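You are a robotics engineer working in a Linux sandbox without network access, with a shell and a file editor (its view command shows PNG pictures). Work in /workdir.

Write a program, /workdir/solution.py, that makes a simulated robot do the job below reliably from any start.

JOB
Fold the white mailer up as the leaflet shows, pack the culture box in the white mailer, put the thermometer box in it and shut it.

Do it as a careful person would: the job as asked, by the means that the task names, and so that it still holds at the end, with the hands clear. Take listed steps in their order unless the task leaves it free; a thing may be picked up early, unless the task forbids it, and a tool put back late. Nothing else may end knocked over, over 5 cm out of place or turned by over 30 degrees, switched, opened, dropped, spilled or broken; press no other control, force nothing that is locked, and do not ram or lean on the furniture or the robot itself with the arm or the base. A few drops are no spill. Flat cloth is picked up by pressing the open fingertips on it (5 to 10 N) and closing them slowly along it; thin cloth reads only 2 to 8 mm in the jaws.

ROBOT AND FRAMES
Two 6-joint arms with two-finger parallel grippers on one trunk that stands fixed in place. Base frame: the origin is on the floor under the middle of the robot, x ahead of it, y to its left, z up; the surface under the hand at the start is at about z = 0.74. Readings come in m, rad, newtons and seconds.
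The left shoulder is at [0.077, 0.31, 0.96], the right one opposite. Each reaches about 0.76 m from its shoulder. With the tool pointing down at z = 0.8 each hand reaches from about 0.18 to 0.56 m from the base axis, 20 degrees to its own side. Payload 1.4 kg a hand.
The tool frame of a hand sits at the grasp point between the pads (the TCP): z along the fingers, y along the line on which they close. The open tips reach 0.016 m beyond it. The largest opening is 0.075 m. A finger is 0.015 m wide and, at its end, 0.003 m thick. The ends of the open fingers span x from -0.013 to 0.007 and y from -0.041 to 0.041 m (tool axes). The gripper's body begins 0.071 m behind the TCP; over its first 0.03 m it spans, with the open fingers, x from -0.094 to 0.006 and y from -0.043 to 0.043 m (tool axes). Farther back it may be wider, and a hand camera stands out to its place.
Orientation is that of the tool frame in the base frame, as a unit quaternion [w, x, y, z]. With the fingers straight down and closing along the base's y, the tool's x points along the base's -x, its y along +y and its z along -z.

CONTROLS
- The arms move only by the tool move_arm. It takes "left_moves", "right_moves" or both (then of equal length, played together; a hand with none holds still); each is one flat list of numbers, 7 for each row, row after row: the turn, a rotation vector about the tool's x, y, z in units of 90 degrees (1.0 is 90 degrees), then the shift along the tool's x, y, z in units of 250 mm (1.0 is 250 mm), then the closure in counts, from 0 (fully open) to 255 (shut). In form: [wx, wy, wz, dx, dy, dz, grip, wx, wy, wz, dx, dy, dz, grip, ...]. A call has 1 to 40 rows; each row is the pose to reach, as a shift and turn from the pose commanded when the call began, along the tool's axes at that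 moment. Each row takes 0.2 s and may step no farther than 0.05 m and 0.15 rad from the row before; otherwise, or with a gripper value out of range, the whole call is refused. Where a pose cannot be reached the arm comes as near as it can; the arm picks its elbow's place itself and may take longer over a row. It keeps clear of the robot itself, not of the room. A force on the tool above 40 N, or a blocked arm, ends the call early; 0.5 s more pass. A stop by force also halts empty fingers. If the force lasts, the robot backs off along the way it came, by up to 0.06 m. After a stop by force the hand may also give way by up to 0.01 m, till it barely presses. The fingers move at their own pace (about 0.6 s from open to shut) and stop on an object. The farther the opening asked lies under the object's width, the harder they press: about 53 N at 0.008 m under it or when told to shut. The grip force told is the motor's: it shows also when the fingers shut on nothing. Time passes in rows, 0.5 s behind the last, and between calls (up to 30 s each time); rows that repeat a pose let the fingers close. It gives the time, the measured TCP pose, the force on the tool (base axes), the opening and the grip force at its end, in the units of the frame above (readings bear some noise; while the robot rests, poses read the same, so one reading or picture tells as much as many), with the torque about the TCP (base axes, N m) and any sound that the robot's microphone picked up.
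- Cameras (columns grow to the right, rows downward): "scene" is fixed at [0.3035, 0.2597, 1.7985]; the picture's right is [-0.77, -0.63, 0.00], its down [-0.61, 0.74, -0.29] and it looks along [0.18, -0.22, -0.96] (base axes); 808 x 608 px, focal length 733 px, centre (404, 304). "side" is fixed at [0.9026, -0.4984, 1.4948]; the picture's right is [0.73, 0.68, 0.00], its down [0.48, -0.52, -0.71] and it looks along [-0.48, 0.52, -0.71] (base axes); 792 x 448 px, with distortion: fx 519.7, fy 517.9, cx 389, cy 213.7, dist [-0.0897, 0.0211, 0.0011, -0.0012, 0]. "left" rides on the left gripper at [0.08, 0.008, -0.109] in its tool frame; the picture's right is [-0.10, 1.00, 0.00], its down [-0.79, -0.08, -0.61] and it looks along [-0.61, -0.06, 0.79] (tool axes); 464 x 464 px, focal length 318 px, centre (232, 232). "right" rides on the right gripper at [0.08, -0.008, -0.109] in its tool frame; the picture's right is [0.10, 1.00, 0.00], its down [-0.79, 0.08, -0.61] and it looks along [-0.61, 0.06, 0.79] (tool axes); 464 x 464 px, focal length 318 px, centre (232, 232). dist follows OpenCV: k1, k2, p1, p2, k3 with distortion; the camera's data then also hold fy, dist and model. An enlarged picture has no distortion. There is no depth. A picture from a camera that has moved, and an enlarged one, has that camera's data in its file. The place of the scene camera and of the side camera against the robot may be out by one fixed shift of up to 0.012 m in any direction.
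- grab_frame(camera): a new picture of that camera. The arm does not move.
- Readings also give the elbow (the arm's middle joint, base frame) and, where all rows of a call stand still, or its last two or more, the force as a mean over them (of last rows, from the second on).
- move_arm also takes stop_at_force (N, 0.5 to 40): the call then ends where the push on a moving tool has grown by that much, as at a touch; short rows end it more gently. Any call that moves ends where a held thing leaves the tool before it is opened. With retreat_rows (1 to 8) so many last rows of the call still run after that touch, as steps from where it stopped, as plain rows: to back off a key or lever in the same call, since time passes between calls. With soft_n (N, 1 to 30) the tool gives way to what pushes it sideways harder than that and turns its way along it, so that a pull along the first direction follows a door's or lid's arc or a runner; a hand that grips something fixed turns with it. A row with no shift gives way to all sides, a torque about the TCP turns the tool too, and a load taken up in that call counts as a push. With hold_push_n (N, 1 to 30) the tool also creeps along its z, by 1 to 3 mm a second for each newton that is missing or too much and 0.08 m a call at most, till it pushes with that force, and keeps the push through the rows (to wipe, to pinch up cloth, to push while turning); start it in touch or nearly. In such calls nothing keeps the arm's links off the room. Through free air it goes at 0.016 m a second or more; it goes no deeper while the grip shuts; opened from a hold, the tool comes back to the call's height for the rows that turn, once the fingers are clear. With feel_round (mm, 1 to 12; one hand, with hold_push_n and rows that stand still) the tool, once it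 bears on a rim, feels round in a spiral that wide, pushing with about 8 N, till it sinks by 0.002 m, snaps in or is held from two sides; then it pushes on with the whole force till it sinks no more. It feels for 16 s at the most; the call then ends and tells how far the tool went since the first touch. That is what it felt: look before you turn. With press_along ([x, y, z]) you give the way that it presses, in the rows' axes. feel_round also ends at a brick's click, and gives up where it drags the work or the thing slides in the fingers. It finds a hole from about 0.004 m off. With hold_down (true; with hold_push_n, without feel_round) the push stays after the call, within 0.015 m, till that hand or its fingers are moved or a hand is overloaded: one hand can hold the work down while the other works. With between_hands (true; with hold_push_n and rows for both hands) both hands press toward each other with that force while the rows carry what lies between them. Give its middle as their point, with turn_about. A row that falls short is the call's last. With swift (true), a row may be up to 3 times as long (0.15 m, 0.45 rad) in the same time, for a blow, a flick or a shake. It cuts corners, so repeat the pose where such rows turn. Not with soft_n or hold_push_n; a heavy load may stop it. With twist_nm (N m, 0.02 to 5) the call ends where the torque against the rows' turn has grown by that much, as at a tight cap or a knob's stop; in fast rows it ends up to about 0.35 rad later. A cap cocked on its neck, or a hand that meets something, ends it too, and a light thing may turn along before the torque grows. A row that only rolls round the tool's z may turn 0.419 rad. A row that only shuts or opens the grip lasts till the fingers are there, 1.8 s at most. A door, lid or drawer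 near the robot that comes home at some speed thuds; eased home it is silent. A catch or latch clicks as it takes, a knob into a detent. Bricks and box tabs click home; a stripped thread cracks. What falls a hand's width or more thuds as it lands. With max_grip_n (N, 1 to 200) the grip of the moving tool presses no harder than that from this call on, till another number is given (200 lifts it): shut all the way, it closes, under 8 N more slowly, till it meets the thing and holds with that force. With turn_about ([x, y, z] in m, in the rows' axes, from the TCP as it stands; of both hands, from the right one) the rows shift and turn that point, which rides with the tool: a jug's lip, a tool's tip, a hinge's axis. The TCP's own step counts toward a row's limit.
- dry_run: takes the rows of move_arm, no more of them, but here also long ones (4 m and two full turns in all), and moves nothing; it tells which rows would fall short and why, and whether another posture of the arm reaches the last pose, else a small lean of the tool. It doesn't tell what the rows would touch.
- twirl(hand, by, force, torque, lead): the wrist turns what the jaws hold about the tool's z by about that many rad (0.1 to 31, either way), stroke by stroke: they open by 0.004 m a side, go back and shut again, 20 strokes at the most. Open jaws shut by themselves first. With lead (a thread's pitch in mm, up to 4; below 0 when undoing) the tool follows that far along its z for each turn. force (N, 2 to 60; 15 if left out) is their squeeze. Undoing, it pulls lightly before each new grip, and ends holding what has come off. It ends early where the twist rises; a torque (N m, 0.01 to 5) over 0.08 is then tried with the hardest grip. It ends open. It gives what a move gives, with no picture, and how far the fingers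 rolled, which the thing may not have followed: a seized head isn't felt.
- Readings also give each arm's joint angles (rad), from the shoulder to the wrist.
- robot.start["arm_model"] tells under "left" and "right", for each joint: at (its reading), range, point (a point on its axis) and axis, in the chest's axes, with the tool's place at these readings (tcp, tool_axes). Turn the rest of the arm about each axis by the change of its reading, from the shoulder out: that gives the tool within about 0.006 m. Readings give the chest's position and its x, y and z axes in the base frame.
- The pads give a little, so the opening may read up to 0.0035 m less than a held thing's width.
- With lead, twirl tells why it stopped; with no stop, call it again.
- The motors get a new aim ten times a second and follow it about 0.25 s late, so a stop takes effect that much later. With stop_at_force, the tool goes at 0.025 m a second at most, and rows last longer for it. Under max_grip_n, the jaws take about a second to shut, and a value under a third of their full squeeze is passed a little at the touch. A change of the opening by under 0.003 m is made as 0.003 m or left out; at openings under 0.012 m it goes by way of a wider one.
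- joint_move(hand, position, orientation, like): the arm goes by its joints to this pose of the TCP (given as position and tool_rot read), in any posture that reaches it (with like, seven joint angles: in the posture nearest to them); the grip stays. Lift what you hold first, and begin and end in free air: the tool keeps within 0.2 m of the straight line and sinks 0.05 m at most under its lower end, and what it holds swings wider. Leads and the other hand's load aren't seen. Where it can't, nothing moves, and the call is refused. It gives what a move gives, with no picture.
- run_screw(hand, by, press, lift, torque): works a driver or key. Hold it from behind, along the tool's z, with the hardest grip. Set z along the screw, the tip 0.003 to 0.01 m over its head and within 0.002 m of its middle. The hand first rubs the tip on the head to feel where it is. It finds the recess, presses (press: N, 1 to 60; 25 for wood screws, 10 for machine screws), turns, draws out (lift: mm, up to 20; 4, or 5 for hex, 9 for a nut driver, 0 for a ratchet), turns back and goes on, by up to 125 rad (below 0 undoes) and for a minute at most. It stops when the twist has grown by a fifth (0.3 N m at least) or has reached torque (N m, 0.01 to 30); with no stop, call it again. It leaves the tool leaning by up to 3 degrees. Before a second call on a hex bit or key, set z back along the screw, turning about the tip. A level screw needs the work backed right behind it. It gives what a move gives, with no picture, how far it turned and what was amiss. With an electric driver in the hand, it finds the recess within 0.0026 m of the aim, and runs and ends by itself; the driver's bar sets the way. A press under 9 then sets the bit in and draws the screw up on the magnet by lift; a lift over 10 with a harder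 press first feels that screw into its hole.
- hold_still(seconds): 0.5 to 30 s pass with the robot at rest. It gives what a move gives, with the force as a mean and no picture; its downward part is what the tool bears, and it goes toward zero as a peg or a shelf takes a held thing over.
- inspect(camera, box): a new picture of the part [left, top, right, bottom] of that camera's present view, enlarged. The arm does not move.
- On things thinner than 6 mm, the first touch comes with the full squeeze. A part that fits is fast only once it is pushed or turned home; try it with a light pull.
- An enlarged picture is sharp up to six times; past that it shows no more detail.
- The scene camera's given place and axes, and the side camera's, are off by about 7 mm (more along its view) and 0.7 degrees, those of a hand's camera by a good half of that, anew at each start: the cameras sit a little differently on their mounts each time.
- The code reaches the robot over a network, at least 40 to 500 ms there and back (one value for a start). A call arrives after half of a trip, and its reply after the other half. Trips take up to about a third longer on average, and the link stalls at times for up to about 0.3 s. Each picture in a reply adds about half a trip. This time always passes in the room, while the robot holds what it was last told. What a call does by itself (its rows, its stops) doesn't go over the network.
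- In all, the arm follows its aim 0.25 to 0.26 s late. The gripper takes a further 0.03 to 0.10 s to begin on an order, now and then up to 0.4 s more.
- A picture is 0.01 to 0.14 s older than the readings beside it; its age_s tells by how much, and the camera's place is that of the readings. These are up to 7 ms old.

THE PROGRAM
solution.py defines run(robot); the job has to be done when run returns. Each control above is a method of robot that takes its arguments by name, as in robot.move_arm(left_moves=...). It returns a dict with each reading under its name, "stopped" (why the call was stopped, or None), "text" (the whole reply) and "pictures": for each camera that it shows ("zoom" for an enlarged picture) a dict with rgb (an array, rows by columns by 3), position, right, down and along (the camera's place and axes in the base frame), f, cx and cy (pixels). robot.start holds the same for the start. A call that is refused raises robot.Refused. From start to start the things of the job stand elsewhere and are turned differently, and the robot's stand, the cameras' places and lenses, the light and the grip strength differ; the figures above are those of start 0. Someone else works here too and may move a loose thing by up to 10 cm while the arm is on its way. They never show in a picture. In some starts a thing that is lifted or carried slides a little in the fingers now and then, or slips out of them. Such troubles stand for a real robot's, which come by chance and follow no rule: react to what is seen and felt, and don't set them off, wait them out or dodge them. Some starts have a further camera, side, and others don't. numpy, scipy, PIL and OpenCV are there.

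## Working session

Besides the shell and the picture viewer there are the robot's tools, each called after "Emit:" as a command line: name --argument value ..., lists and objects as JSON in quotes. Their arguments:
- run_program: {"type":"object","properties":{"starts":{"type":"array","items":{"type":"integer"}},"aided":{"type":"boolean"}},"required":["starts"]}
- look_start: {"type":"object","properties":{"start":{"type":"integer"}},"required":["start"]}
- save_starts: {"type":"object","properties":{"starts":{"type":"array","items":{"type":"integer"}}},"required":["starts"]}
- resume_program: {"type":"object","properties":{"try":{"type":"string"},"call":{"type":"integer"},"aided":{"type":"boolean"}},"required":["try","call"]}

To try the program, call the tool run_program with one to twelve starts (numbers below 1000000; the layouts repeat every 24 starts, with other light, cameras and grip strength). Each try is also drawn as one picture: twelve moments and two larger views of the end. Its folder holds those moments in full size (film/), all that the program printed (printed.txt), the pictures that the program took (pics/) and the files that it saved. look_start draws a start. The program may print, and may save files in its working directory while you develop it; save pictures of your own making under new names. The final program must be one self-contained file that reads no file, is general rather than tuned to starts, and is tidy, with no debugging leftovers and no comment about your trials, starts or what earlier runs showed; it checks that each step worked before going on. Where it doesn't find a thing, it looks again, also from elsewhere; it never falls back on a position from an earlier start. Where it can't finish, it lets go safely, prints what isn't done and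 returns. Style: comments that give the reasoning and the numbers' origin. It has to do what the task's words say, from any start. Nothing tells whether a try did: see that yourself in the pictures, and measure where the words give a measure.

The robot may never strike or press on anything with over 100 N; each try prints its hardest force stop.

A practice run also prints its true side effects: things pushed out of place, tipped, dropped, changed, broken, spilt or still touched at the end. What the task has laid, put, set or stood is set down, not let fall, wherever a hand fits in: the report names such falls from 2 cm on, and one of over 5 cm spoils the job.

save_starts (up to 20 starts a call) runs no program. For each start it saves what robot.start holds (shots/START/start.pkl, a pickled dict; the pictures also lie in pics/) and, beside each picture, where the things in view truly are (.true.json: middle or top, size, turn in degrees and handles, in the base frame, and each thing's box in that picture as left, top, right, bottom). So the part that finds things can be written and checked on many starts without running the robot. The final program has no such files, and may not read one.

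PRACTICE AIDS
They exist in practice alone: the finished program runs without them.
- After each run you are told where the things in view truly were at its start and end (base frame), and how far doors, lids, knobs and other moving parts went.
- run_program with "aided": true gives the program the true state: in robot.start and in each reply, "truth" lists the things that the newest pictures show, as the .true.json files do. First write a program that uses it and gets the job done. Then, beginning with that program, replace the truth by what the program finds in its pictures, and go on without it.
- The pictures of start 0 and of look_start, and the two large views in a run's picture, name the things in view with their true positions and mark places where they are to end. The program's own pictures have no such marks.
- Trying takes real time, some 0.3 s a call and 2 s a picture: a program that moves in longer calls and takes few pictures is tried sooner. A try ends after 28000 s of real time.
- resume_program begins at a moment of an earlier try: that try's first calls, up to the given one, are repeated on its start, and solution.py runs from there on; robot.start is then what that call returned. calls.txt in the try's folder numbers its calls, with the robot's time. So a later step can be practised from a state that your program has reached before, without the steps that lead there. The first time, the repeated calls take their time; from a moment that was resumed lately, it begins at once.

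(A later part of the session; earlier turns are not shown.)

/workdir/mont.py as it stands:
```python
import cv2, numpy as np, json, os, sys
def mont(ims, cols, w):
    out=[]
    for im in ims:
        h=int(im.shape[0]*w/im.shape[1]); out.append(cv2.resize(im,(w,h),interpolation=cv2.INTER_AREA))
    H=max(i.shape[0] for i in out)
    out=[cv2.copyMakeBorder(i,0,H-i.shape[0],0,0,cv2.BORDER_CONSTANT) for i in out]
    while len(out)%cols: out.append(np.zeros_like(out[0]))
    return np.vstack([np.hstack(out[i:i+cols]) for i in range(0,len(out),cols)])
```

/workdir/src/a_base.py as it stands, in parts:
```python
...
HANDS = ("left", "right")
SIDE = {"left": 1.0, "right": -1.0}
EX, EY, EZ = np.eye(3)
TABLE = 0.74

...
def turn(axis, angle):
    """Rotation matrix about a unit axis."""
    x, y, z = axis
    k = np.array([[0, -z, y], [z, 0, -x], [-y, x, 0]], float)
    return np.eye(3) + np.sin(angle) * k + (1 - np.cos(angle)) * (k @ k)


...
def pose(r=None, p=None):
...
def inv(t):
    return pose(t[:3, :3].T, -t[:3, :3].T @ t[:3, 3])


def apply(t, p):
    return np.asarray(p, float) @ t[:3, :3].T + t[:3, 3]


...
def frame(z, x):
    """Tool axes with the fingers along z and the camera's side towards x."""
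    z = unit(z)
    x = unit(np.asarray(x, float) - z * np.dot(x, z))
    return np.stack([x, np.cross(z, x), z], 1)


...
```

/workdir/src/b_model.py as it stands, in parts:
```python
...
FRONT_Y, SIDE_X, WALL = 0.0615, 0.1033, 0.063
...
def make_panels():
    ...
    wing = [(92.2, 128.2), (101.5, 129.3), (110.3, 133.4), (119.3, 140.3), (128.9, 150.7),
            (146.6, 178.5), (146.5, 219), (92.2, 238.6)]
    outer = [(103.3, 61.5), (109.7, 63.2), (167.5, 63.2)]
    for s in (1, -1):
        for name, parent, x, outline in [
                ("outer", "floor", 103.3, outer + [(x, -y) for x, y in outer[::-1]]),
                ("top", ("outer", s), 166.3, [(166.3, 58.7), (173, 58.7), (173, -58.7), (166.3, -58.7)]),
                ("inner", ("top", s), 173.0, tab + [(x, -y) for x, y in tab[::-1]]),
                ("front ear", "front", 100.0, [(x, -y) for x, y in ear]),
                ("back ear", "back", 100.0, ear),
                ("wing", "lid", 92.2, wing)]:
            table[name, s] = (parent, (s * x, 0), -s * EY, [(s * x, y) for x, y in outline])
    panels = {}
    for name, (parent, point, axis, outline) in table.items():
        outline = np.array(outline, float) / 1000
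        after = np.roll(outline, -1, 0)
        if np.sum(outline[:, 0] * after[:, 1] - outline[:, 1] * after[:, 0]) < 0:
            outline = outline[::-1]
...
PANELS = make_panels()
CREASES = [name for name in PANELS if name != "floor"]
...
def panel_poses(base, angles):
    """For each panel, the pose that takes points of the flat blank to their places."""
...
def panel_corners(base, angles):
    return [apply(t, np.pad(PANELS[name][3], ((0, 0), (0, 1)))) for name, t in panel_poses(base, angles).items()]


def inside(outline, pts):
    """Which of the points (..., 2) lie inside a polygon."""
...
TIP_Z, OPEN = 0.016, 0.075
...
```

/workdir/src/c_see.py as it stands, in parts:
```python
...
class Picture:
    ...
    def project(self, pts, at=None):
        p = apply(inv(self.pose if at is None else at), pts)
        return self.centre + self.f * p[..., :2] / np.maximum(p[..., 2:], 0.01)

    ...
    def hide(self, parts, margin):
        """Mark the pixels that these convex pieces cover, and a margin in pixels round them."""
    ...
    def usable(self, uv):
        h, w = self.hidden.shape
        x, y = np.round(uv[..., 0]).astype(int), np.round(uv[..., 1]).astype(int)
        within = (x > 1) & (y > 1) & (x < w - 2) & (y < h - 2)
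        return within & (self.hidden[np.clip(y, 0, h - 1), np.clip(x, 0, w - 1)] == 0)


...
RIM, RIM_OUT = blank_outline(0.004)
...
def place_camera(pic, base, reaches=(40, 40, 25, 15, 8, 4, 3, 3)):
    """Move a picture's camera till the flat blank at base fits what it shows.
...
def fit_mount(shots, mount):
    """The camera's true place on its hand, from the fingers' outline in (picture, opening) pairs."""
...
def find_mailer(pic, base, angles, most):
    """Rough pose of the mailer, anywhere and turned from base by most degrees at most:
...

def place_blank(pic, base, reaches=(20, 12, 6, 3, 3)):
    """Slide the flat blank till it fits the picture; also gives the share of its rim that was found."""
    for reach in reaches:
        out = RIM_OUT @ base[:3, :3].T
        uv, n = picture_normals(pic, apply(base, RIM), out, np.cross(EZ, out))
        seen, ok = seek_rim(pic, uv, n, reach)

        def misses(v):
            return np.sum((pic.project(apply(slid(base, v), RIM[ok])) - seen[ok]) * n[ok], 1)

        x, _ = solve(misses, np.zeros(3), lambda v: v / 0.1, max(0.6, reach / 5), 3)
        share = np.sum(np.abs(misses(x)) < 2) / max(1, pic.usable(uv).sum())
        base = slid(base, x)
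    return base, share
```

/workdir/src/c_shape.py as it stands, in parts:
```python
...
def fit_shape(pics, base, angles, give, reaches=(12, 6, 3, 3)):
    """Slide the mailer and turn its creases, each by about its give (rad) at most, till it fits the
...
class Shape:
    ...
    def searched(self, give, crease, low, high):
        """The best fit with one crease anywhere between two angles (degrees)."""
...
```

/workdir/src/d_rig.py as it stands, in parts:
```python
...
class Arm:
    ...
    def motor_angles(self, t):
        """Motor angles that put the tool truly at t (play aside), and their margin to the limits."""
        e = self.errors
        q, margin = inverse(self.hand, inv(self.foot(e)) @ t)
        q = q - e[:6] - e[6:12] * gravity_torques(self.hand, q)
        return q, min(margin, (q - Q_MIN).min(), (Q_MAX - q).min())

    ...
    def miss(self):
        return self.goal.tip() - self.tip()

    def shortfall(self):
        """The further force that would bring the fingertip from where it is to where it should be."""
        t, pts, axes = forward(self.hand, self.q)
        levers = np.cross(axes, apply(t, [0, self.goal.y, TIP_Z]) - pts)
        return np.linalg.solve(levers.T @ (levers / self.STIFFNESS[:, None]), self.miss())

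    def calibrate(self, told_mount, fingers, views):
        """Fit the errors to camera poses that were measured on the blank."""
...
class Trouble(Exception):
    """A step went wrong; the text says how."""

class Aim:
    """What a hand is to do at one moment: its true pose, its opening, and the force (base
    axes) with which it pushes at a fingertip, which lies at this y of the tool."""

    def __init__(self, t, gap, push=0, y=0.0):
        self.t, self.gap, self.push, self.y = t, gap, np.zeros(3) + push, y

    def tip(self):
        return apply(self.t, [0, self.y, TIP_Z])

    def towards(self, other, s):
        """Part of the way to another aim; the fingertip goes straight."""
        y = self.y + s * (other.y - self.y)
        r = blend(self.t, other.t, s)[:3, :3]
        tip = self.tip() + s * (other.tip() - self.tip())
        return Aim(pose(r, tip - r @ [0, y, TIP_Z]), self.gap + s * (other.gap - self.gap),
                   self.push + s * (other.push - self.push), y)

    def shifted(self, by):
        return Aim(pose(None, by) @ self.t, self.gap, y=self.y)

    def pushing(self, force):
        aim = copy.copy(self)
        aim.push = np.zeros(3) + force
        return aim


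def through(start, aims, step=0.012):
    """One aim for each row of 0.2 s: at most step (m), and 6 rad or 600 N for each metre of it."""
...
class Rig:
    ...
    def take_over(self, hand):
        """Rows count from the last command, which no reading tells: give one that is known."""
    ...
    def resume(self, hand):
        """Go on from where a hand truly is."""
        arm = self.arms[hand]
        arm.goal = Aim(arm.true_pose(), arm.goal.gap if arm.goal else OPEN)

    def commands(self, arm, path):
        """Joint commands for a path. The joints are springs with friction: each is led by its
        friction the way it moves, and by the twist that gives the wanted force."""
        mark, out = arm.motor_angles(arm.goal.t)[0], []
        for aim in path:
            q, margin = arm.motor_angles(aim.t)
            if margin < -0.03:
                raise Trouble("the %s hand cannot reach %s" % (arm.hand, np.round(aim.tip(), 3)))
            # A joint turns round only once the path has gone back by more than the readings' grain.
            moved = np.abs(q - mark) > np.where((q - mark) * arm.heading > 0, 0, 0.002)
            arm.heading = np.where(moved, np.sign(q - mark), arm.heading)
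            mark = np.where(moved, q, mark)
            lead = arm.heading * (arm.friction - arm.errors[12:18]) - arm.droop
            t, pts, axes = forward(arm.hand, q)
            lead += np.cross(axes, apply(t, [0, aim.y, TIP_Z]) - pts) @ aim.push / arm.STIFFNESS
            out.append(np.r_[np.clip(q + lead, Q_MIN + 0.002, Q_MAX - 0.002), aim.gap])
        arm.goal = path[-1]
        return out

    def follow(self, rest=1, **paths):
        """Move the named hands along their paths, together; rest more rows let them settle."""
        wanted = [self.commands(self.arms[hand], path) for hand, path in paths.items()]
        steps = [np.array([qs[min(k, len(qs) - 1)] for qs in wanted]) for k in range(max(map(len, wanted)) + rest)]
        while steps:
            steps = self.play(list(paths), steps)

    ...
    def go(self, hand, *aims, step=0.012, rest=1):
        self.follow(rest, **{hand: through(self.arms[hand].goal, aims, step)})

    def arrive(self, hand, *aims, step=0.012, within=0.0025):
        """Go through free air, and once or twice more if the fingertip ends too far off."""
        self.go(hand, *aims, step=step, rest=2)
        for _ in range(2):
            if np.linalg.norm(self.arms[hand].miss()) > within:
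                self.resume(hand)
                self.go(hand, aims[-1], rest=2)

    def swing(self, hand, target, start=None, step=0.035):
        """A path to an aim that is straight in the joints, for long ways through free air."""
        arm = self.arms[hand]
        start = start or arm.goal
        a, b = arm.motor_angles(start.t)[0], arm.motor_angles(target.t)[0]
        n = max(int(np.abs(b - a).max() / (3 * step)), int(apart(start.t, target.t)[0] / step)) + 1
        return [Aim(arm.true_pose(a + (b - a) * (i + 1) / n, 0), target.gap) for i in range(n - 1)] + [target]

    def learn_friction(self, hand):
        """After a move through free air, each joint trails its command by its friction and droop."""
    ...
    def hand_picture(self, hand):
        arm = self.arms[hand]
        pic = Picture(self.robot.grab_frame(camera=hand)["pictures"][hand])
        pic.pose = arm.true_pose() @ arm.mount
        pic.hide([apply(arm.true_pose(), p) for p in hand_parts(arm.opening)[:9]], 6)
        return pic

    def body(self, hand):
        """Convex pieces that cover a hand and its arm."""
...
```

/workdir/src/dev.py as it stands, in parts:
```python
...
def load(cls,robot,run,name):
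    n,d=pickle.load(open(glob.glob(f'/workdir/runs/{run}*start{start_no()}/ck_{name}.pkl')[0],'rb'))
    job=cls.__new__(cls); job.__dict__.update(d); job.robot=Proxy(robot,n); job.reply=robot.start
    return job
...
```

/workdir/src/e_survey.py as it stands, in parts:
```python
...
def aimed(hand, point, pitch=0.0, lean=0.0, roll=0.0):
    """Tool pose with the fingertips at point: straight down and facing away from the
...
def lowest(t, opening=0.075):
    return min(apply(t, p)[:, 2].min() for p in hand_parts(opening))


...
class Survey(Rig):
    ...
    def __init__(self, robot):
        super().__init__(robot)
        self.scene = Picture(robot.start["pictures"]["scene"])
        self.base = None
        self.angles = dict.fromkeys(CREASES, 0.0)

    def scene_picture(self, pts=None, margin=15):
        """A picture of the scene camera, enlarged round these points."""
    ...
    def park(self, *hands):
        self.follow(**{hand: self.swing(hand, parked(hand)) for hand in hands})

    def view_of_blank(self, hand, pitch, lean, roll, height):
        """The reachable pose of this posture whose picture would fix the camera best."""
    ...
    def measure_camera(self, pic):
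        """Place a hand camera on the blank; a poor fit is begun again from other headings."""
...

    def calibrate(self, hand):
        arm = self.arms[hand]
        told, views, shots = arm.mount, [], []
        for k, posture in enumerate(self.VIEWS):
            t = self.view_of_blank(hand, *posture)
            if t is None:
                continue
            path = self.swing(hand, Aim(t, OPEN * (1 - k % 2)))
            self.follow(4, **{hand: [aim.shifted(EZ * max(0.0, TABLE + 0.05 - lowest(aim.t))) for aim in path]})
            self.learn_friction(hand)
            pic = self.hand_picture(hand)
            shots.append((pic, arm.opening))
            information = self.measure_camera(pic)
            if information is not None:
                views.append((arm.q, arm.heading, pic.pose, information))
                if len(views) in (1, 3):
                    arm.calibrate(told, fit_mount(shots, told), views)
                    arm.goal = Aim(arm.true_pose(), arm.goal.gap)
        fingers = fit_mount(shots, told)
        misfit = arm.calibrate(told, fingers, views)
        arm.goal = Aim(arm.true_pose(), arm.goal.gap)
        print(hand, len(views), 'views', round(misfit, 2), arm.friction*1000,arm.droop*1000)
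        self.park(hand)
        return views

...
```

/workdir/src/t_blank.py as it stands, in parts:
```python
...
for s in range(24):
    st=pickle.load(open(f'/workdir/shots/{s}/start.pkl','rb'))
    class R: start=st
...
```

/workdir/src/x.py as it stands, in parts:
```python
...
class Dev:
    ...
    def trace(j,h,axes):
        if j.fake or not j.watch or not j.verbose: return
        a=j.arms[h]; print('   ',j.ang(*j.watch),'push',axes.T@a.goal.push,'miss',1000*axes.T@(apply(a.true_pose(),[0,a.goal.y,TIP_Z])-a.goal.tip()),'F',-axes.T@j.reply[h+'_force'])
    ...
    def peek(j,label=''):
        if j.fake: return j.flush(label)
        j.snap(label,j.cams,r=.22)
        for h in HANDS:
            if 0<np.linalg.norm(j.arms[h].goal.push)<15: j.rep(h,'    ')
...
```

```bash
cd /workdir/src && python - <<'EOF'
s=open('d_rig.py').read()
s=s.replace('''class Aim:
    """What a hand''','''def need(condition, otherwise):
    if not condition:
        raise Trouble(otherwise)


class Aim:
    """What a hand''')
s=s.replace('''            if margin < -0.03:
                raise Trouble("the %s hand cannot reach %s" % (arm.hand, np.round(aim.tip(), 3)))
''','''            need(margin > -0.03, "the %s hand cannot reach %s" % (arm.hand, np.round(aim.tip(), 3)))
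''')
open('d_rig.py','w').write(s)

s=open('e_survey.py').read()
s=s.replace('''        self.base = None
        self.angles = dict.fromkeys(CREASES, 0.0)
''','''        self.base = pose(None, [0.45, 0, TABLE])
        self.white = {}
''')
a=s.index('    def calibrate(self, hand):')
s=s[:a]+'''    def calibrate(self, hand, told):
        """Look at the blank from several postures; returns whether they agree on the arm's errors."""
        arm = self.arms[hand]
        arm.errors, arm.mount, views, shots = arm.MEAN.copy(), told, [], []
        self.resume(hand)
        for k, posture in enumerate(self.VIEWS):
            t = self.view_of_blank(hand, *posture)
            if t is None:
                continue
            path = self.swing(hand, Aim(t, OPEN * (1 - k % 2)))
            self.follow(4, **{hand: [aim.shifted(EZ * max(0.0, TABLE + 0.05 - lowest(aim.t))) for aim in path]})
            self.learn_friction(hand)
            pic = self.hand_picture(hand)
            shots.append((pic, arm.opening))
            information = self.measure_camera(pic)
            if information is not None:
                views.append((arm.q, arm.heading, pic.pose, information))
                self.white.setdefault(hand, board_colour(pic, self.base))
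                if len(views) in (1, 3):
                    arm.calibrate(told, fit_mount(shots, told), views)
                    self.resume(hand)
        misfit = arm.calibrate(told, fit_mount(shots, told), views)
        self.resume(hand)
        self.park(hand)
        self.trace_calibration(hand, views, misfit)
        return len(views) >= 5 and misfit < 3

    def overview(self, hand, y):
        """A picture from high above the table, with its middle about at this y."""
        self.follow(3, **{hand: self.swing(hand, Aim(aimed(hand, [0.3, y, TABLE + 0.24], 45), OPEN))})
        pic = self.hand_picture(hand)
        pic.hide(self.body(OTHER[hand]), 6)
        return pic

    def find_blank(self):
        """Find the flat blank anywhere on the table."""
        for hand in (None, *HANDS):
            pic = self.overview(hand, 0.1 * SIDE[hand]) if hand else self.scene_picture()
            base = place_blank(pic, find_mailer(pic, self.base, {}, 180))[0]
            if hand:
                self.park(hand)
            pic = self.scene_picture(apply(base, RIM))
            base, share = place_blank(pic, base, (40, 20, 12, 6, 3, 3))
            if share > 0.6:
                self.base = base
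                return pic
        raise Trouble("the blank is not to be seen")

    def survey(self):
        for hand in HANDS:
            self.take_over(hand)
        self.park(*HANDS)
        # The blank is known to lie flat on the table, which sets the scene camera's tilt and height right.
        pic = self.find_blank()
        place_camera(pic, self.base, (4, 3, 3))
        self.scene.pose = pic.pose
        self.white["scene"] = board_colour(pic, self.base)
        for hand in HANDS:
            told = self.arms[hand].mount
            for attempt in (1, 2, 3):
                before, agreed = self.base, self.calibrate(hand, told)
                self.find_blank()
                if agreed and np.abs(apply(self.base, RIM) - apply(before, RIM)).max() < 0.002:
                    break
                need(attempt < 3, "the %s arm cannot be calibrated on the blank" % hand)
'''
open('e_survey.py','w').write(s)
s=open('a_base.py').read()
s=s.replace('''SIDE = {"left": 1.0, "right": -1.0}
''','''SIDE = {"left": 1.0, "right": -1.0}
OTHER = {"left": "right", "right": "left"}
''')
open('a_base.py','w').write(s)
s=open('c_see.py').read()
s=s.replace('''def place_blank(pic, base''','''def board_colour(pic, base):
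    """How a camera shows the white of the flat blank."""
    uv = pic.project(apply(base, RIM - 0.008 * RIM_OUT))
    x, y = np.round(uv[pic.usable(uv)]).astype(int).T
    return np.median(pic.rgb[y, x], 0)


def place_blank(pic, base''')
open('c_see.py','w').write(s)
EOF
cat > f_moves.py <<'EOF'
from e_survey import *


# ------------------------------------------------------ moves at the mailer
# Places are given in mm in the mailer's frame and for its right half (x > 0), which
# the right hand serves; with side = -1 they are mirrored for the left hand.
HAND_AT = {1: "right", -1: "left"}
PRESS = (0, 0, -20)
# How far a crease may be off its expected angle (rad): unbroken or latched, and once worked on.
FIRM, LOOSE = 0.01, 0.1


def attitude(side, lean, bearing, roll):
    """Tool axes in the mailer's frame, from degrees. The hand leans towards its own side
    (bearing 0) or the front (90); its camera faces the front (roll 0) or the middle (90)."""
    lean, bearing, roll = np.radians([lean, bearing, roll])
    axis = [np.sin(bearing), side * np.cos(bearing), 0]
    return turn(axis, lean) @ turn(EZ, -side * roll) @ frame(-EZ, -EY)


def of(panel, side):
    """The name of a panel on one side."""
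    return panel if panel in PANELS else (panel, side)


class Mover(Survey):
    """Keeps track of the mailer's place and creases, and moves the hands in its frame."""

    def __init__(self, robot):
        super().__init__(robot)
        self.angles = dict.fromkeys(CREASES, 0.0)
        self.give = dict.fromkeys(CREASES, FIRM)

    def degrees(self, crease, side=1):
        return np.degrees(self.angles[of(crease, side)])

    def expect(self, crease, side, degrees, give=LOOSE):
        self.angles[of(crease, side)], self.give[of(crease, side)] = np.radians(degrees), give

    def pictures(self):
        """The mailer as the scene camera and both hands see it."""
        pics = [self.scene_picture(np.concatenate(panel_corners(self.base, self.angles)), 25)]
        for hand in HANDS:
            pics.append(self.hand_picture(hand))
            pics[-1].hide(self.body(OTHER[hand]), 6)
        return pics

    def look(self, *searches, guesses=()):
        """Measure the mailer anew, with both hands clear of it. Each search is (crease, least,
        most degrees) for a crease that has been worked on, and each guess gives the degrees of
        several creases that might have come to rest so; the rest is followed up from where it was."""
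        for hand, arm in self.arms.items():
            if arm.jolted:
                self.take_over(hand)
        for crease in [search[0] for search in searches] + [crease for guess in guesses for crease in guess]:
            self.give[crease] = LOOSE
        # A wall that is up but not yet latched sags whenever it is jogged.
        sags = [(wall, self.degrees(wall) - 27, min(96, self.degrees(wall) + 12)) for wall in ("back", "front")
                if self.give[wall] == LOOSE and self.degrees(wall) > 40 and wall not in [s[0] for s in searches]]

        def fitted():
            pics = self.pictures()
            starts = [self.angles] + [{**self.angles, **{c: np.radians(v) for c, v in g.items()}} for g in guesses]
            best = max((fit_shape(pics, self.base, start, self.give, (20, 12, 6, 3, 3)) for start in starts),
                       key=lambda fit: fit.score)
            for search in sags + list(searches):
                best = best.searched(self.give, *search)
            return best

        shape = fitted()
        if shape.share() < 0.65:
            self.base = find_mailer(self.scene_picture(), self.base, self.angles, 45)
            shape = max(shape, fitted(), key=lambda fit: fit.share())
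        self.base = shape.base
        need(shape.share() > 0.45, "the mailer does not look as it should")
        self.angles.update({crease: a for crease, a in shape.angles.items() if self.give[crease] == LOOSE})
        return shape

    def at(self, side, point, posture, gap=0, finger=0, push=(0, 0, 0)):
        """An aim with a fingertip at point. finger 0 is the middle between the tips, 1 the
        finger that is nearer the mailer's middle at roll 0, and -1 the other."""
        mirror = np.array([side, 1, 1])
        r = attitude(side, *posture) if np.ndim(posture) == 1 else posture
        y = side * finger * 0.522 * gap / 1000
        tip = mirror * np.asarray(point, float) / 1000
        return Aim(self.base @ pose(r, tip - r @ [0, y, TIP_Z]), gap / 1000, self.base[:3, :3] @ (mirror * push), y)

    def tip_at(self, hand):
        """Where the fingertip that a hand works with is, in the mailer's frame (m)."""
        return apply(inv(self.base), self.arms[hand].tip())

    def arc(self, side, panel, creases, keys, finger=0):
        """Aims that keep a fingertip behind a panel while creases fold.

        Each key is (angle, place, posture, opening, push), with place and push as they would be
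        in the flat blank; a push of one number is square to the panel.
        """
        keys = np.array([np.hstack([*key[1:4], key[4] * (1 if np.ndim(key[4]) else EZ), key[0]]) for key in keys], float)
        mirror, aims = np.array([side, 1, 1]), []
        for a, b in zip(keys, keys[1:]):
            n = int(np.abs(b - a)[10:].sum() / 8) + 1
            for k in (a + (b - a) * i / n for i in range(bool(aims), n + 1)):
                angles = {**self.angles, **{of(crease, side): np.radians(v) for crease, v in zip(creases, k[10:])}}
                t = panel_poses(np.eye(4), angles)[of(panel, side)]
                aims.append(self.at(side, 1000 * mirror * apply(t, mirror * k[:3] / 1000), k[3:6], k[6], finger,
                                    mirror * (t[:3, :3] @ (mirror * k[7:10]))))
                aims[-1].angles, aims[-1].axes = angles, self.base[:3, :3] @ t[:3, :3]
        return aims

    def sweep(self, side, aims, most=6, backer=None):
        """Push along an arc. The arm gives 5 mm for each newton, so after every few aims the
        push is corrected, by most newtons at most, for what the fingertip lags behind; while
        it lags by over 5 mm, the arc waits for it. A backer is a hand that holds the work and
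        has to push back as hard."""
        hand, extra = HAND_AT[side], np.zeros(3)
        arm = self.arms[hand]
        holding = self.arms[backer].goal if backer else None
        for k in list(range(0, len(aims), 2)) + [len(aims) - 1]:
            part = aims[k:k + 2]
            axes = part[-1].axes
            for _ in range(3):
                paths = {hand: through(arm.goal, [aim.pushing(aim.push + aim.axes @ extra) for aim in part])}
                if backer:
                    paths[backer] = [holding.pushing(holding.push - aim.push * [0.8, 0.8, 0]) for aim in paths[hand]]
                self.follow(**paths)
                self.trace(hand, axes)
                spent = np.linalg.norm(extra) > 0.95 * most
                extra += 0.6 * axes.T @ arm.shortfall()
                extra *= min(1, most / (np.linalg.norm(extra) + 1e-9))
                lag = axes[:, 2] @ arm.miss()
                if lag < 0.005 or spent:
                    break
                part = part[-1:]
            need(lag < 0.028, "the %s hand is held up" % hand)

    def ready(self, side):
        """Where a hand waits: beside the mailer, clear of all its flaps."""
        return self.at(side, (240, -45, 170), (45, 10, -10), 75)

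    def travel(self, side, *aims):
        """Through free air by way of these aims."""
        hand, path = HAND_AT[side], []
        for aim in aims:
            path += self.swing(hand, aim, path[-1] if path else None)
        self.follow(0, **{hand: path})

    def backed(self, aim, by):
        """An aim drawn back along its fingers."""
        return aim.shifted(-by / 1000 * aim.t[:3, 2])

    def hold(self, side, point, posture, height=80):
        """Press a flat panel to the table."""
        hand, aim = HAND_AT[side], self.at(side, point, posture)
        self.travel(side, self.aside(side, self.backed(aim, height)), self.backed(aim, height))
        self.go(hand, self.backed(aim, 12), step=0.02, rest=0)
        self.go(hand, aim, aim.pushing(PRESS), step=0.007)
        # A call is stopped at 40 N; short of that, the harder the better.
        self.go(hand, aim.pushing(PRESS - np.clip(32 - self.reply[hand + "_force"][2], -8, 15) * EZ))

    def leave(self, side, height=80):
        """Draw a hand back along its fingers and take it aside."""
        hand = HAND_AT[side]
        aim = self.arms[hand].goal.pushing(0)
        self.go(hand, aim, self.backed(aim, height), step=0.02, rest=0)
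        self.travel(side, self.aside(side, self.arms[hand].goal), self.ready(side))

    def aside(self, side, aim):
        """An aim moved up and out of the mailer, where the hand can turn without meeting the lid."""
        x, y, z = 1000 * apply(inv(self.base), aim.tip())
        aim = aim.shifted(self.base[:3, :3] @ [side * max(0, 150 - side * x), 0, max(0, 110 - z)] / 1000)
        while self.margin(side, aim) < min(0.08, self.margin(side, self.ready(side)) - 0.01):
            aim = aim.towards(self.ready(side), 0.15)
        return aim

    def margin(self, side, aim):
        return self.arms[HAND_AT[side]].motor_angles(aim.t)[1]

    def crack(self, side, point, outward, span, lean, roll, to=40):
        """Break a crease of the flat blank with one hand.

        Nothing fits under flat board. So one fingertip presses at point, just inside the
        crease, and the other closes on the flap's edge. The hand then rolls about the first
        tip, and the second pad lifts the edge by friction.
        """
        hand = HAND_AT[side]
        arm = self.arms[hand]
        outward = np.array([side * outward[0], outward[1], 0])
        upright = attitude(side, lean, 90 * abs(outward[0]), roll)
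        finger = -side * np.sign(upright[:, 1] @ outward)

        def pinch(degrees, gap, squeeze=0, push=(0, 0, -22)):
            rolled = turn(np.cross(outward, EZ), np.radians(degrees)) @ upright
            aim = self.at(side, (*point, 3), rolled, gap, finger, push)
            aim.gap -= squeeze / 1000
            return aim

        # Rolled by -3.5 degrees, the outer tip is down on the table, 3 mm under the inner one.
        start = pinch(-3.5, 75).pushing(0)
        self.travel(side, start.shifted(0.07 * EZ))
        self.arrive(hand, start.shifted(0.01 * EZ), step=0.02)
        self.go(hand, start, pinch(-3.5, 75, push=(0, 0, -8)), step=0.005)
        # The edge takes about 2.5 N to lift and the inner tip slips at 11 N (friction is 0.5).
        arm.grip_limit = 9
        gap = span / 1.044 - 1.5
        self.go(hand, pinch(-3.5, gap, push=(0, 0, -8)), rest=3)
        self.go(hand, pinch(-3.5, gap), pinch(-3.5, gap, 12), rest=2)
        gap = 1000 * arm.opening
        # The edge comes 3 mm nearer to the inner tip as it rises.
        self.go(hand, pinch(-3.5, gap, 12), pinch(3, gap, 12), step=0.002, rest=0)
        self.go(hand, pinch(to, gap - 3, 12), step=0.008)
        self.rep(hand, "rolled")
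        arm.grip_limit = 200
        self.go(hand, pinch(to, 75), pinch(to, 75).pushing(0), pinch(to / 2, 75).shifted(0.04 * EZ),
                start.shifted(0.08 * EZ), step=0.016, rest=0)
        self.travel(side, self.ready(side))
EOF
cat > g_fold.py <<'EOF'
from f_moves import *


def onward(keys, rest):
    """The keys of an arc that still lie ahead of a crease at rest (degrees)."""
    return [key for key in keys if key[0] > rest + 4]


# A side flap's three creases (outer wall, wall top, inner wall) in the states that it comes to rest in.
SIDE_CREASES = ("outer", "top", "inner")
CRACKED, SPRUNG, STANDING, LATCHED = (0, 0, 13), (50, 42, 66), (88, 70, 108), (90, 80, 99)


class Folder(Mover):
    """Steps 2 to 5 of the leaflet. A crease springs back to a good half of the angle that it
    was folded to, so whatever is to stand upright is folded over to about 160 degrees."""

    def on_front(self, side, gap=0):
        """Fingers astride the front wall: low, or higher up once the wrist would meet the folded tuck."""
        x, z, lean = (58, 46, 43) if self.degrees("tuck") > 30 else (48, 22, 33)
        return self.at(side, (x, -61.5 - gap / 15, z), (lean, 0, -90), gap)

    def hold_front(self, side):
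        hand = HAND_AT[side]
        self.travel(side, self.backed(self.on_front(side, 36), 75))
        self.arrive(hand, self.on_front(side, 36), step=0.016)
        self.go(hand, self.on_front(side), rest=2)
        need(0.0005 < self.arms[hand].opening < 0.012 or self.fake, "the %s hand has missed the front wall" % hand)
        # The light mailer has gone along to where the fingers met.
        self.base = self.base @ pose(None, (self.tip_at(hand)[1] + FRONT_Y) * EY)
        self.go(hand, self.on_front(side).pushing(PRESS))
        self.rep(hand, "holding")
        self.expect("front", side, 90, self.give["front"])

    def leave_front(self, side):
        self.go(HAND_AT[side], self.arms[HAND_AT[side]].goal.pushing(0), self.on_front(side, 24))
        self.leave(side, 75)

    def raise_front(self):
        if self.degrees("front") < 10:
            self.crack(1, (70, -51), (0, -1), 73.7, 18, -90, 42)
            self.expect("front", 1, 20)
            self.look(("front", 0, 45))
            need(self.degrees("front") >= 10, "the front wall's crease has not broken")
        self.hold(-1, (35, 30, 3), (35, -5, 0))
        rest = self.degrees("front")
        low, high = (26, 40, -90), (24, 35, -90)
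        keys = [(rest, (55, -135, -17), low, 75, 0), (rest + 2, (55, -115, -11), low, 75, (0, 2, 0.5))] + onward(
            [(35, (55, -107, -14), low, 75, (0, 2, 2)), (55, (55, -106, -7), low, 75, (0, 1, 3.5)),
             (75, (55, -112, -1), low, 75, 4.5), (100, (55, -113, -2), high, 75, 5), (130, (55, -113, -2), high, 75, 5),
             (145, (55, -113, -1), high, 75, 9), (162, (55, -114, -1), high, 75, 20)], rest)
        aims = self.arc(1, "front", ["front"], keys, 1)
        self.travel(1, aims[0].shifted(0.05 * EZ))
        self.go("right", aims[0])
        self.sweep(1, aims)
        keys = [keys[-1], (140, (55, -113, -1), high, 75, 3), (90, (55, -113, -4), high, 75, 0),
                (75, (55, -150, -8), high, 75, 0)]
        self.go("right", *self.arc(1, "front", ["front"], keys, 1), step=0.02, rest=0)
        self.expect("front", 1, 86)
        self.leave(1, 20)
        self.leave(-1)

    def raise_back(self):
        """The back wall has no free edge, so it is lifted by the lid, and the lid by a wing."""
        if self.degrees("wing") < 10 and self.degrees("back") < 20:
            self.crack(1, (79, 197), (1, 0), 67.5, 39, 0, 38)
            self.expect("wing", 1, 20)
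            self.look((("wing", 1), 0, 45))
            need(self.degrees("wing") >= 10, "the wing's crease has not broken")
        keys = [(0, (172, 196, 5), (57, 15, 0), 0, 0), (2, (132, 196, 0), (57, 15, 0), 0, 0),
                (13, (118, 192, -12), (66, 15, 0), 0, 1), (35, (90, 185, -14), (76, 15, 15), 0, 1.2),
                (55, (82, 170, -9), (78, 3, 35), 0, 1.6), (70, (80, 160, -6), (72, -7, 55), 0, 2),
                (82, (76, 156, -5), (69, -10, 58), 0, 2.2)]
        slack = (36, (88, 183, -14), (76, 13, 18), 0, 0)
        if self.degrees("back") < 33:
            # The hand that holds the floor down is in the lid's way beyond 82 degrees ...
            self.hold(-1, (40, -18, 3), (20, 0, -90))
            aims = self.arc(1, "back", ["back"], keys)
            self.travel(1, aims[0].shifted(0.06 * EZ))
            self.go("right", aims[0])
            self.expect("back", 1, 45)
            self.sweep(1, aims, 3)
            self.go("right", *self.arc(1, "back", ["back"], keys[:3:-1] + [slack]), step=0.02)
            self.go("left", self.arms["left"].goal.pushing(0), self.at(-1, (85, -18, 60), (20, 0, -90)), step=0.02, rest=0)
        else:
            slack = (min(slack[0], self.degrees("back") - 4),) + slack[1:]
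            aim = self.arc(1, "back", ["back"], [slack, slack])[0]
            self.travel(1, self.backed(aim, 90))
            self.go("right", aim)
        # ... so it moves out to the side flap for the rest of the way.
        self.hold(-1, (196, -10, 3), (25, 20, 60), 50)
        keys = [slack] + keys[4:] + [(110, (72, 146, -5), (52, -28, 60), 0, 2.8), (135, (70, 118, -3), (36, -30, 60), 0, 4.5),
                                     (145, (70, 114, -3), (32, -30, 60), 0, 9), (162, (70, 114, -2), (28, -30, 60), 0, 20)]
        self.sweep(1, self.arc(1, "back", ["back"], keys), 3)
        keys = [keys[-1], keys[-3][:4] + (2,), keys[-4][:4] + (1,), (95, (76, 150, -6), (62, -15, 60), 0, 0),
                (86, (110, 150, -10), (60, -3, 50), 0, 0), (82, (180, 150, -14), (50, 15, 30), 0, 0)]
        self.go("right", *self.arc(1, "back", ["back"], keys), step=0.02, rest=0)
        self.expect("back", 1, 82)
        self.leave(1, 30)
        self.leave(-1)

    def fold_ear(self, side, ear):
        way = 1 if ear == "back ear" else -1
        postures = {-1: [(25, 45, -80), (38, 22, -84), (45, 14, -86), (46, 8, -86), (45, 2, -88), (41, -5, -94)],
                    1: [(58, 0, -4), (60, -2, -8), (60, 8, -10), (60, 29, -7), (43, 62, -32), (51, 65, -30)]}[way]
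        keys = [(a, (x, 84 * way, -6), posture, 0, push) for a, x, posture, push in zip(
            (min(self.degrees(ear, side), 0) - 12, 10, 50, 90, 130, 161), (152, 146, 145, 145, 145, 145), postures,
            (0, 0.8, 1.3, 1.6, 1.7, 2))]
        aims = self.arc(side, ear, [ear], keys)
        self.travel(side, self.backed(aims[0], 35).shifted(0.025 * EZ))
        self.go(HAND_AT[side], aims[0])
        self.sweep(side, aims, 2)
        back = [keys[-1], keys[-2][:4] + (0.7,), keys[-3][:4] + (0,), (60,) + keys[2][1:4] + (0,)]
        self.go(HAND_AT[side], *self.arc(side, ear, [ear], back), step=0.02, rest=0)
        self.expect(ear, side, 85)
        self.leave(side, 50)

    def loose_ears(self, side):
        return [ear for ear in ("front ear", "back ear") if self.degrees(ear, side) < 66]

    def fold_ears(self, side):
        self.hold_front(-side)
        for ear in self.loose_ears(side):
            self.fold_ear(side, ear)
        self.leave_front(-side)

    def right_back(self):
        """Stand the back wall up again: leaning out, it lifts its ears into the side flaps' way."""
        rest, place = self.degrees("back"), (130, 188, -6)
        self.hold_front(1)
        keys = [(rest - 7, place, (70, 15, 10), 0, 0), (rest, place, (69, 10, 10), 0, 0.2), (97, place, (66, 0, 10), 0, 0.8)]
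        aims = self.arc(-1, "wing", ["back"], keys)
        start = self.backed(aims[0], 50)
        self.travel(-1, start)
        self.go("left", aims[0])
        self.sweep(-1, aims, 1.5)
        self.go("left", aims[1].pushing(0), start, step=0.016, rest=0)
        self.expect("back", 1, 85)
        self.travel(-1, self.aside(-1, start), self.ready(-1))
        self.leave_front(1)

    def expect_side(self, side, state, give=LOOSE):
        for crease, degrees in zip(SIDE_CREASES, state):
            self.expect(crease, side, degrees, give)

    def latched(self, side):
        return self.give["outer", side] == FIRM and self.degrees("outer", side) > 45

    def look_at_side(self, side):
        states = [] if self.latched(side) else [CRACKED, SPRUNG, STANDING]
        self.look(guesses=[{(crease, side): v for crease, v in zip(SIDE_CREASES, state)} for state in states])

    def fold_side(self, side):
        """Lift a side flap, fold it over the ears, and pinch it till both tabs click into their slots."""
        hand = HAND_AT[side]
        arm = self.arms[hand]
        if self.degrees("outer", side) < 25 and self.degrees("inner", side) < 6:
            self.crack(side, (167, -5), (1, 0), 68, 24, 0, 33)
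            self.expect("inner", side, CRACKED[2])
            self.look((("inner", side), 0, 40))
            need(self.degrees("inner", side) >= 6, "the side flap's crease has not broken")
        self.hold_front(-side)
        self.clicks = 0
        low, near, far = (54, 16, 0), (192, -18, -1), (215, -18, -1)
        over = ((88, 92, 38), far, (28, 62, 0), 56, 2.2)
        if self.degrees("outer", side) < 25:
            entry = self.at(side, (255, -15, 7), low)
            self.travel(side, entry.shifted(0.06 * EZ))
            self.go(hand, entry, self.at(side, (226, -15, 6), low), step=0.008)
            # The first crease to yield takes all the bend; pushed near the inner crease, that is the top one.
            keys = [((0, 0, 14), (219, -16, -6), low, 0, 0.3), ((15, 10, 30), far, (52, 19, 0), 0, 1),
                    ((50, 8, 26), (205, -18, -1), (47, 23, 0), 0, 1.2), ((86, 8, 25), near, (42, 28, 0), 0, 2),
                    ((90, 18, 32), near, (40, 30, 0), 20, (1, 0, 4.5)), ((90, 45, 33), near, (36, 37, 0), 48, (1, 0, 4.5)),
                    ((88, 88, 33), near, (29, 52, 0), 48, (0.5, 0, 4)), over]
            self.sweep(side, self.arc(side, "inner", SIDE_CREASES, keys, 1), 2)
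        else:
            # Half folded already: the open fingers come down on it and gather it in.
            around = self.at(side, (118, -18, 50), (28, 70, 0), 75)
            self.travel(side, self.backed(around, 60))
            self.go(hand, around, self.arc(side, "inner", SIDE_CREASES, [over, over], 1)[0], step=0.006)
        self.expect_side(side, STANDING)
        arm.grip_limit = 25
        keys = [over, ((89, 92, 55), far, (27, 74, 0), 39, 1), ((89, 92, 70), far, (26, 90, 0), 24, 0)]
        self.go(hand, *self.arc(side, "inner", SIDE_CREASES, keys, 1), step=0.008)
        # A hard pinch drags the tabs over the floor to their slots; a light one, slid down, lets them in.
        shut = self.at(side, (100, -18, 25), (26, 90, 0))
        arm.grip_limit = 200
        self.go(hand, shut.pushing(3 * EZ), rest=4)
        self.rep(hand, "pinched")
        arm.grip_limit = 10
        self.go(hand, shut, rest=3)
        for depth in (0.003, 0.007, 0.011):
            if self.clicks < 2:
                self.go(hand, shut.shifted(-depth * EZ).pushing(-13 * EZ), step=0.008)
        self.go(hand, shut.shifted(-0.005 * EZ), rest=0)
        arm.grip_limit = 200
        self.go(hand, Aim(shut.t, 0.03), rest=1)
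        self.go(hand, arm.goal.shifted(0.06 * EZ), step=0.02, rest=0)
        if self.clicks < 2:
            aim = self.at(side, (98, -8, 67), (12, 30, -90))
            self.travel(side, self.backed(aim, 25))
            self.go(hand, self.backed(aim, 6), aim)
            for force in (7, 15, 25):
                if self.clicks < 2:
                    self.go(hand, aim.pushing(-force * EZ))
            self.go(hand, aim, self.backed(aim, 30), rest=0)
        if self.clicks >= 2:
            self.expect_side(side, LATCHED, FIRM)
            for ear in ("front ear", "back ear"):
                self.expect(ear, side, 90, FIRM)
        self.travel(side, self.aside(side, arm.goal), self.ready(side))
        self.leave_front(-side)
EOF
grep -h "holding" ../runs/04[89]*/printed.txt ../runs/05*/printed.txt | head -20
```

```text
holding l [-51.4 -63.1  17.8] miss [-3.4 -1.6 -4.2] F [-0.3 -3.6 21.8] w 2.0 51.4
holding r [ 52.5 -61.5  18.2] miss [ 4.5 -0.  -3.8] F [ 2.6 -2.9 23.8] w 2.0 52.6
holding r [ 51.6 -60.8  19.2] miss [ 3.6  0.7 -2.8] F [ 1.4 -1.6 22.7] w 2.0 52.0
holding l [-51.7 -62.7  17.6] miss [-3.7 -1.2 -4.4] F [-1.  -1.6 22.9] w 2.0 51.9
holding r [ 52.6 -62.2  18.4] miss [ 4.6 -0.7 -3.6] F [ 3.6 -3.7 25.2] w 2.0 51.5
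holding l [-52.1 -64.2  17.3] miss [-4.1 -2.7 -4.7] F [-0.7 -3.1 23.5] w 2.0 52.4
holding r [ 51.8 -62.1  18.5] miss [ 3.8 -0.6 -3.5] F [ 2.6 -2.9 25. ] w 2.0 51.4
holding l [-51.5 -63.   18.4] miss [-3.5 -1.5 -3.6] F [-0.9 -2.5 22.9] w 2.0 52.1
holding r [ 51.5 -61.6  19.1] miss [ 3.5 -0.1 -2.9] F [ 2.8 -3.8 25. ] w 2.0 52.5
holding l [-50.3 -63.5  17.8] miss [-2.3 -2.  -4.2] F [-0.3 -2.  22.6] w 2.0 51.8
holding r [ 52.9 -62.9  17. ] miss [ 4.9 -1.4 -5. ] F [ 2.6 -2.7 24.4] w 2.0 51.5
holding l [-56.2 -55.9   7.4] miss [ -8.2   5.6 -14.6] F [-0.5 -1.9 22.5] w 2.0 51.7
```

```bash
cd /workdir/src && cat > h_lid.py <<'EOF'
from g_fold import *


class Closer(Folder):
    """Steps 6 and 7 of the leaflet."""

    def fold_tuck(self):
        """The left hand clamps lid and back wall at their crease; the right one bends the tuck."""
        posture = (73, 0, -90)
        around = self.at(-1, (77, 56, 101), posture, 44)
        self.travel(-1, self.backed(around, 90))
        self.arrive("left", around, step=0.016)
        self.go("left", self.at(-1, (77, 61.5, 101), posture), rest=3)
        need(0.0005 < self.arms["left"].opening < 0.012 or self.fake, "the left hand has missed the lid")
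        self.base = self.base @ pose(None, (self.tip_at("left")[1] - FRONT_Y) * EY)
        self.expect("lid", 1, 0)
        rest = self.degrees("tuck")
        place, posture = (-12, 291, -4), (42, 0, -90)
        keys = [(rest - 22, place, (55, 6, -90), 0, 0), (rest, place, (55, 6, -90), 0, 1)] + onward(
            [(18, place, (54, 14, -90), 0, 5), (30, place, (52, 14, -90), 12, 5), (55, place, (46, 0, -90), 48, 5),
             (90, (-12, 288, -2), posture, 58, 5), (122, (-12, 284, -1), posture, 50, 5)], rest)
        aims = self.arc(1, "tuck", ["tuck"], keys, 1)
        self.travel(1, aims[0].shifted(self.base[:3, :3] @ (0.14, 0, 0.01)))
        self.go("right", aims[0], step=0.02, rest=0)
        self.sweep(1, aims, 4, "left")
        keys = [keys[-1], keys[-2][:4] + (1.5,), (55, (-12, 288, -8), (46, 0, -90), 50, 0)]
        self.follow(0, right=through(self.arms["right"].goal, self.arc(1, "tuck", ["tuck"], keys, 1), 0.016),
                    left=[self.arms["left"].goal.pushing(0)])
        self.expect("tuck", 1, 66)
        self.leave(1, 20)
        self.go("left", around, rest=1)
        self.leave(-1, 90)

    def fold_wing(self, side):
        """One finger pushes a wing in; then the hand pinches it flat against the lid."""
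        hand, posture = HAND_AT[side], (70, 0, -90)
        self.hold_front(-side)
        rest = self.degrees("wing", side)
        keys = [(rest - 22, (130, 164, -3), posture, 75, 0), (rest, (129, 164, -3), posture, 75, 1.5)] + onward(
            [(60, (127, 164, -2), posture, 75, 3.5), (100, (126, 164, -1), posture, 60, 4),
             (125, (123, 164, 0), posture, 34, 2), (150, (120, 164, 0), posture, 21, 0)], rest)
        aims = self.arc(side, "wing", ["wing"], keys, 1)
        self.travel(side, self.backed(aims[0], 50))
        self.go(hand, aims[0])
        self.sweep(side, aims, 2)
        self.go(hand, self.at(side, (66, 58, 104), posture), rest=3)
        keys = [(172, (120, 164, 0), posture, 9, 0), (125, (123, 164, 0), posture, 40, 0),
                (95, (126, 164, -2), posture, 56, 0), (70, (126, 164, -12), posture, 62, 0)]
        self.go(hand, *self.arc(side, "wing", ["wing"], keys, 1), step=0.016, rest=0)
        self.expect("wing", side, 90)
        self.leave(side, 40)
        self.leave_front(-side)

    def over_corner(self, lid, along, tuck=None, down=0, bend=0, push=0, lift=0, tilt=0):
        """The right hand's rear fingertip on the lid, along mm from its hinge, and the front one
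        on the tuck, down mm from its crease; without tuck, the fingers are open. push and bend
        are the two tips' forces, square to the board."""
        angles = {**self.angles, "lid": np.radians(lid), **({"tuck": np.radians(tuck)} if tuck else {})}
        poses = panel_poses(np.eye(4), angles)
        rear = 1000 * apply(poses["lid"], np.array([-5, 124.5 + along, -lift]) / 1000)
        span = turn(EX, np.radians(tilt)) @ (-78.3 * EY)
        if tuck:
            span = 1000 * apply(poses["tuck"], np.array([-5, 244.1 + down, 0]) / 1000) - rear
        posture = turn(EX, np.arctan2(-span[2], -span[1])) @ attitude(1, 27, 0, -90)
        force = push * poses["lid"][:3, 2] + bend * poses["tuck"][:3, 2]
        aim = self.at(1, rear, posture, np.linalg.norm(span) / 1.044, -1, force)
        aim.angles, aim.axes = angles, self.base[:3, :3] @ poses["lid"][:3, :3]
        return aim

    def shut_lid(self):
        """The tuck clears the front wall only when bent past square, so the right hand pinches
        it round the lid's edge till it is inside. The left hand holds the mailer down."""
        brace = self.at(-1, (101, -3, 67), (29, 0, 35))
        self.travel(-1, self.backed(brace, 50))
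        self.arrive("left", self.backed(brace, 8))
        self.go("left", brace, brace.pushing(self.base[:3, :3] @ (3.5, 0, -24)), step=0.008)
        lid, tuck = min(self.degrees("lid"), 40), self.degrees("tuck")
        start = self.over_corner(lid, 96, lift=10, tilt=min(0, 20 - lid) * 0.7)
        self.travel(1, self.backed(start, 70))
        self.go("right", start)
        self.sweep(1, [self.over_corner(a, 96, push=min(2.2, 0.12 * (a - lid)), tilt=min(0, 20 - a) * 0.7)
                       for a in np.linspace(lid, 40, int((40 - lid) / 8) + 1)], 1.5)
        self.arms["right"].grip_limit = 14
        self.sweep(1, [self.over_corner(*key) for key in [
            (40, 94, tuck - 12, 38, 0, 1.5), (40, 92, tuck, 38, 0.5, 1), (40, 90, max(tuck, 82), 38, 2, 0.2),
            (41, 88, max(tuck, 95), 38, 3.2, 0.4), (42, 86, 106, 38, 4.2, 1), (46, 86, 114, 37, 5, 1.8),
            (53, 86, 114, 37, 5, 2.2), (59, 86, 114, 36, 5, 2.4), (64, 86, 113, 35, 5, 2.4), (69, 87, 110, 33, 4.8, 2.4)]], 3)
        self.peek("tuck in")
        self.arms["right"].grip_limit = 200
        self.expect("tuck", 1, 96)
        self.sweep(1, [self.over_corner(70, 90, 90, 22, 0, 2.5)] + [
            self.over_corner(a, along, push=push) for a, along, push in [(72, 94, 3), (78, 98, 3.5), (84, 100, 4), (90, 102, 5)]], 4)
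        self.go("right", self.over_corner(90, 102, push=10))
        self.rep("right", "pressed")
        self.go("right", self.over_corner(90, 102), self.over_corner(90, 102, lift=25), step=0.006)
        self.expect("lid", 1, 90)
        self.expect("tuck", 1, 90)
        self.leave(1, 40)
        self.leave(-1, 40)
EOF
cd /workdir && cat > /tmp/b1.py <<'EOF'
import sys; sys.path.insert(0,'/workdir/src'); sys.path.insert(0,'/workdir')
from e_survey import *
import pickle, json
from mont import mont
ims=[]
for s in range(24):
    st=pickle.load(open(f'/workdir/shots/{s}/start.pkl','rb'))
    for cam in ('scene','left','right'):
        T=json.load(open(f'/workdir/shots/{s}/pics/000_{cam}.true.json'))['things']
        for t in T:
            if t['name'] in('culture box','thermometer box') and (cam=='scene' and s%2==0 or cam!='scene' and s%3==0):
                l,tp,r,b=t['box']; cx,cy=(l+r)//2,(tp+b)//2; k=int(max(r-l,b-tp)*.6)+4
                im=cv2.copyMakeBorder(st['pictures'][cam]['rgb'][...,::-1],200,200,200,200,0)[cy-k+200:cy+k+200,cx-k+200:cx+k+200]
                im=cv2.resize(im,(160,160),interpolation=cv2.INTER_CUBIC); cv2.putText(im,f'{s}{cam[0]}',(3,14),0,.5,(0,255,255),1); ims.append(im)
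print(len(ims)); cv2.imwrite('v/a.png',mont(ims,9,160))
EOF
python /tmp/b1.py
```

```text
Traceback (most recent call last):
  File "/tmp/b1.py", line 12, in <module>
    l,tp,r,b=t['box']; cx,cy=(l+r)//2,(tp+b)//2; k=int(max(r-l,b-tp)*.6)+4
             ~^^^^^^^
KeyError: 'box'
```

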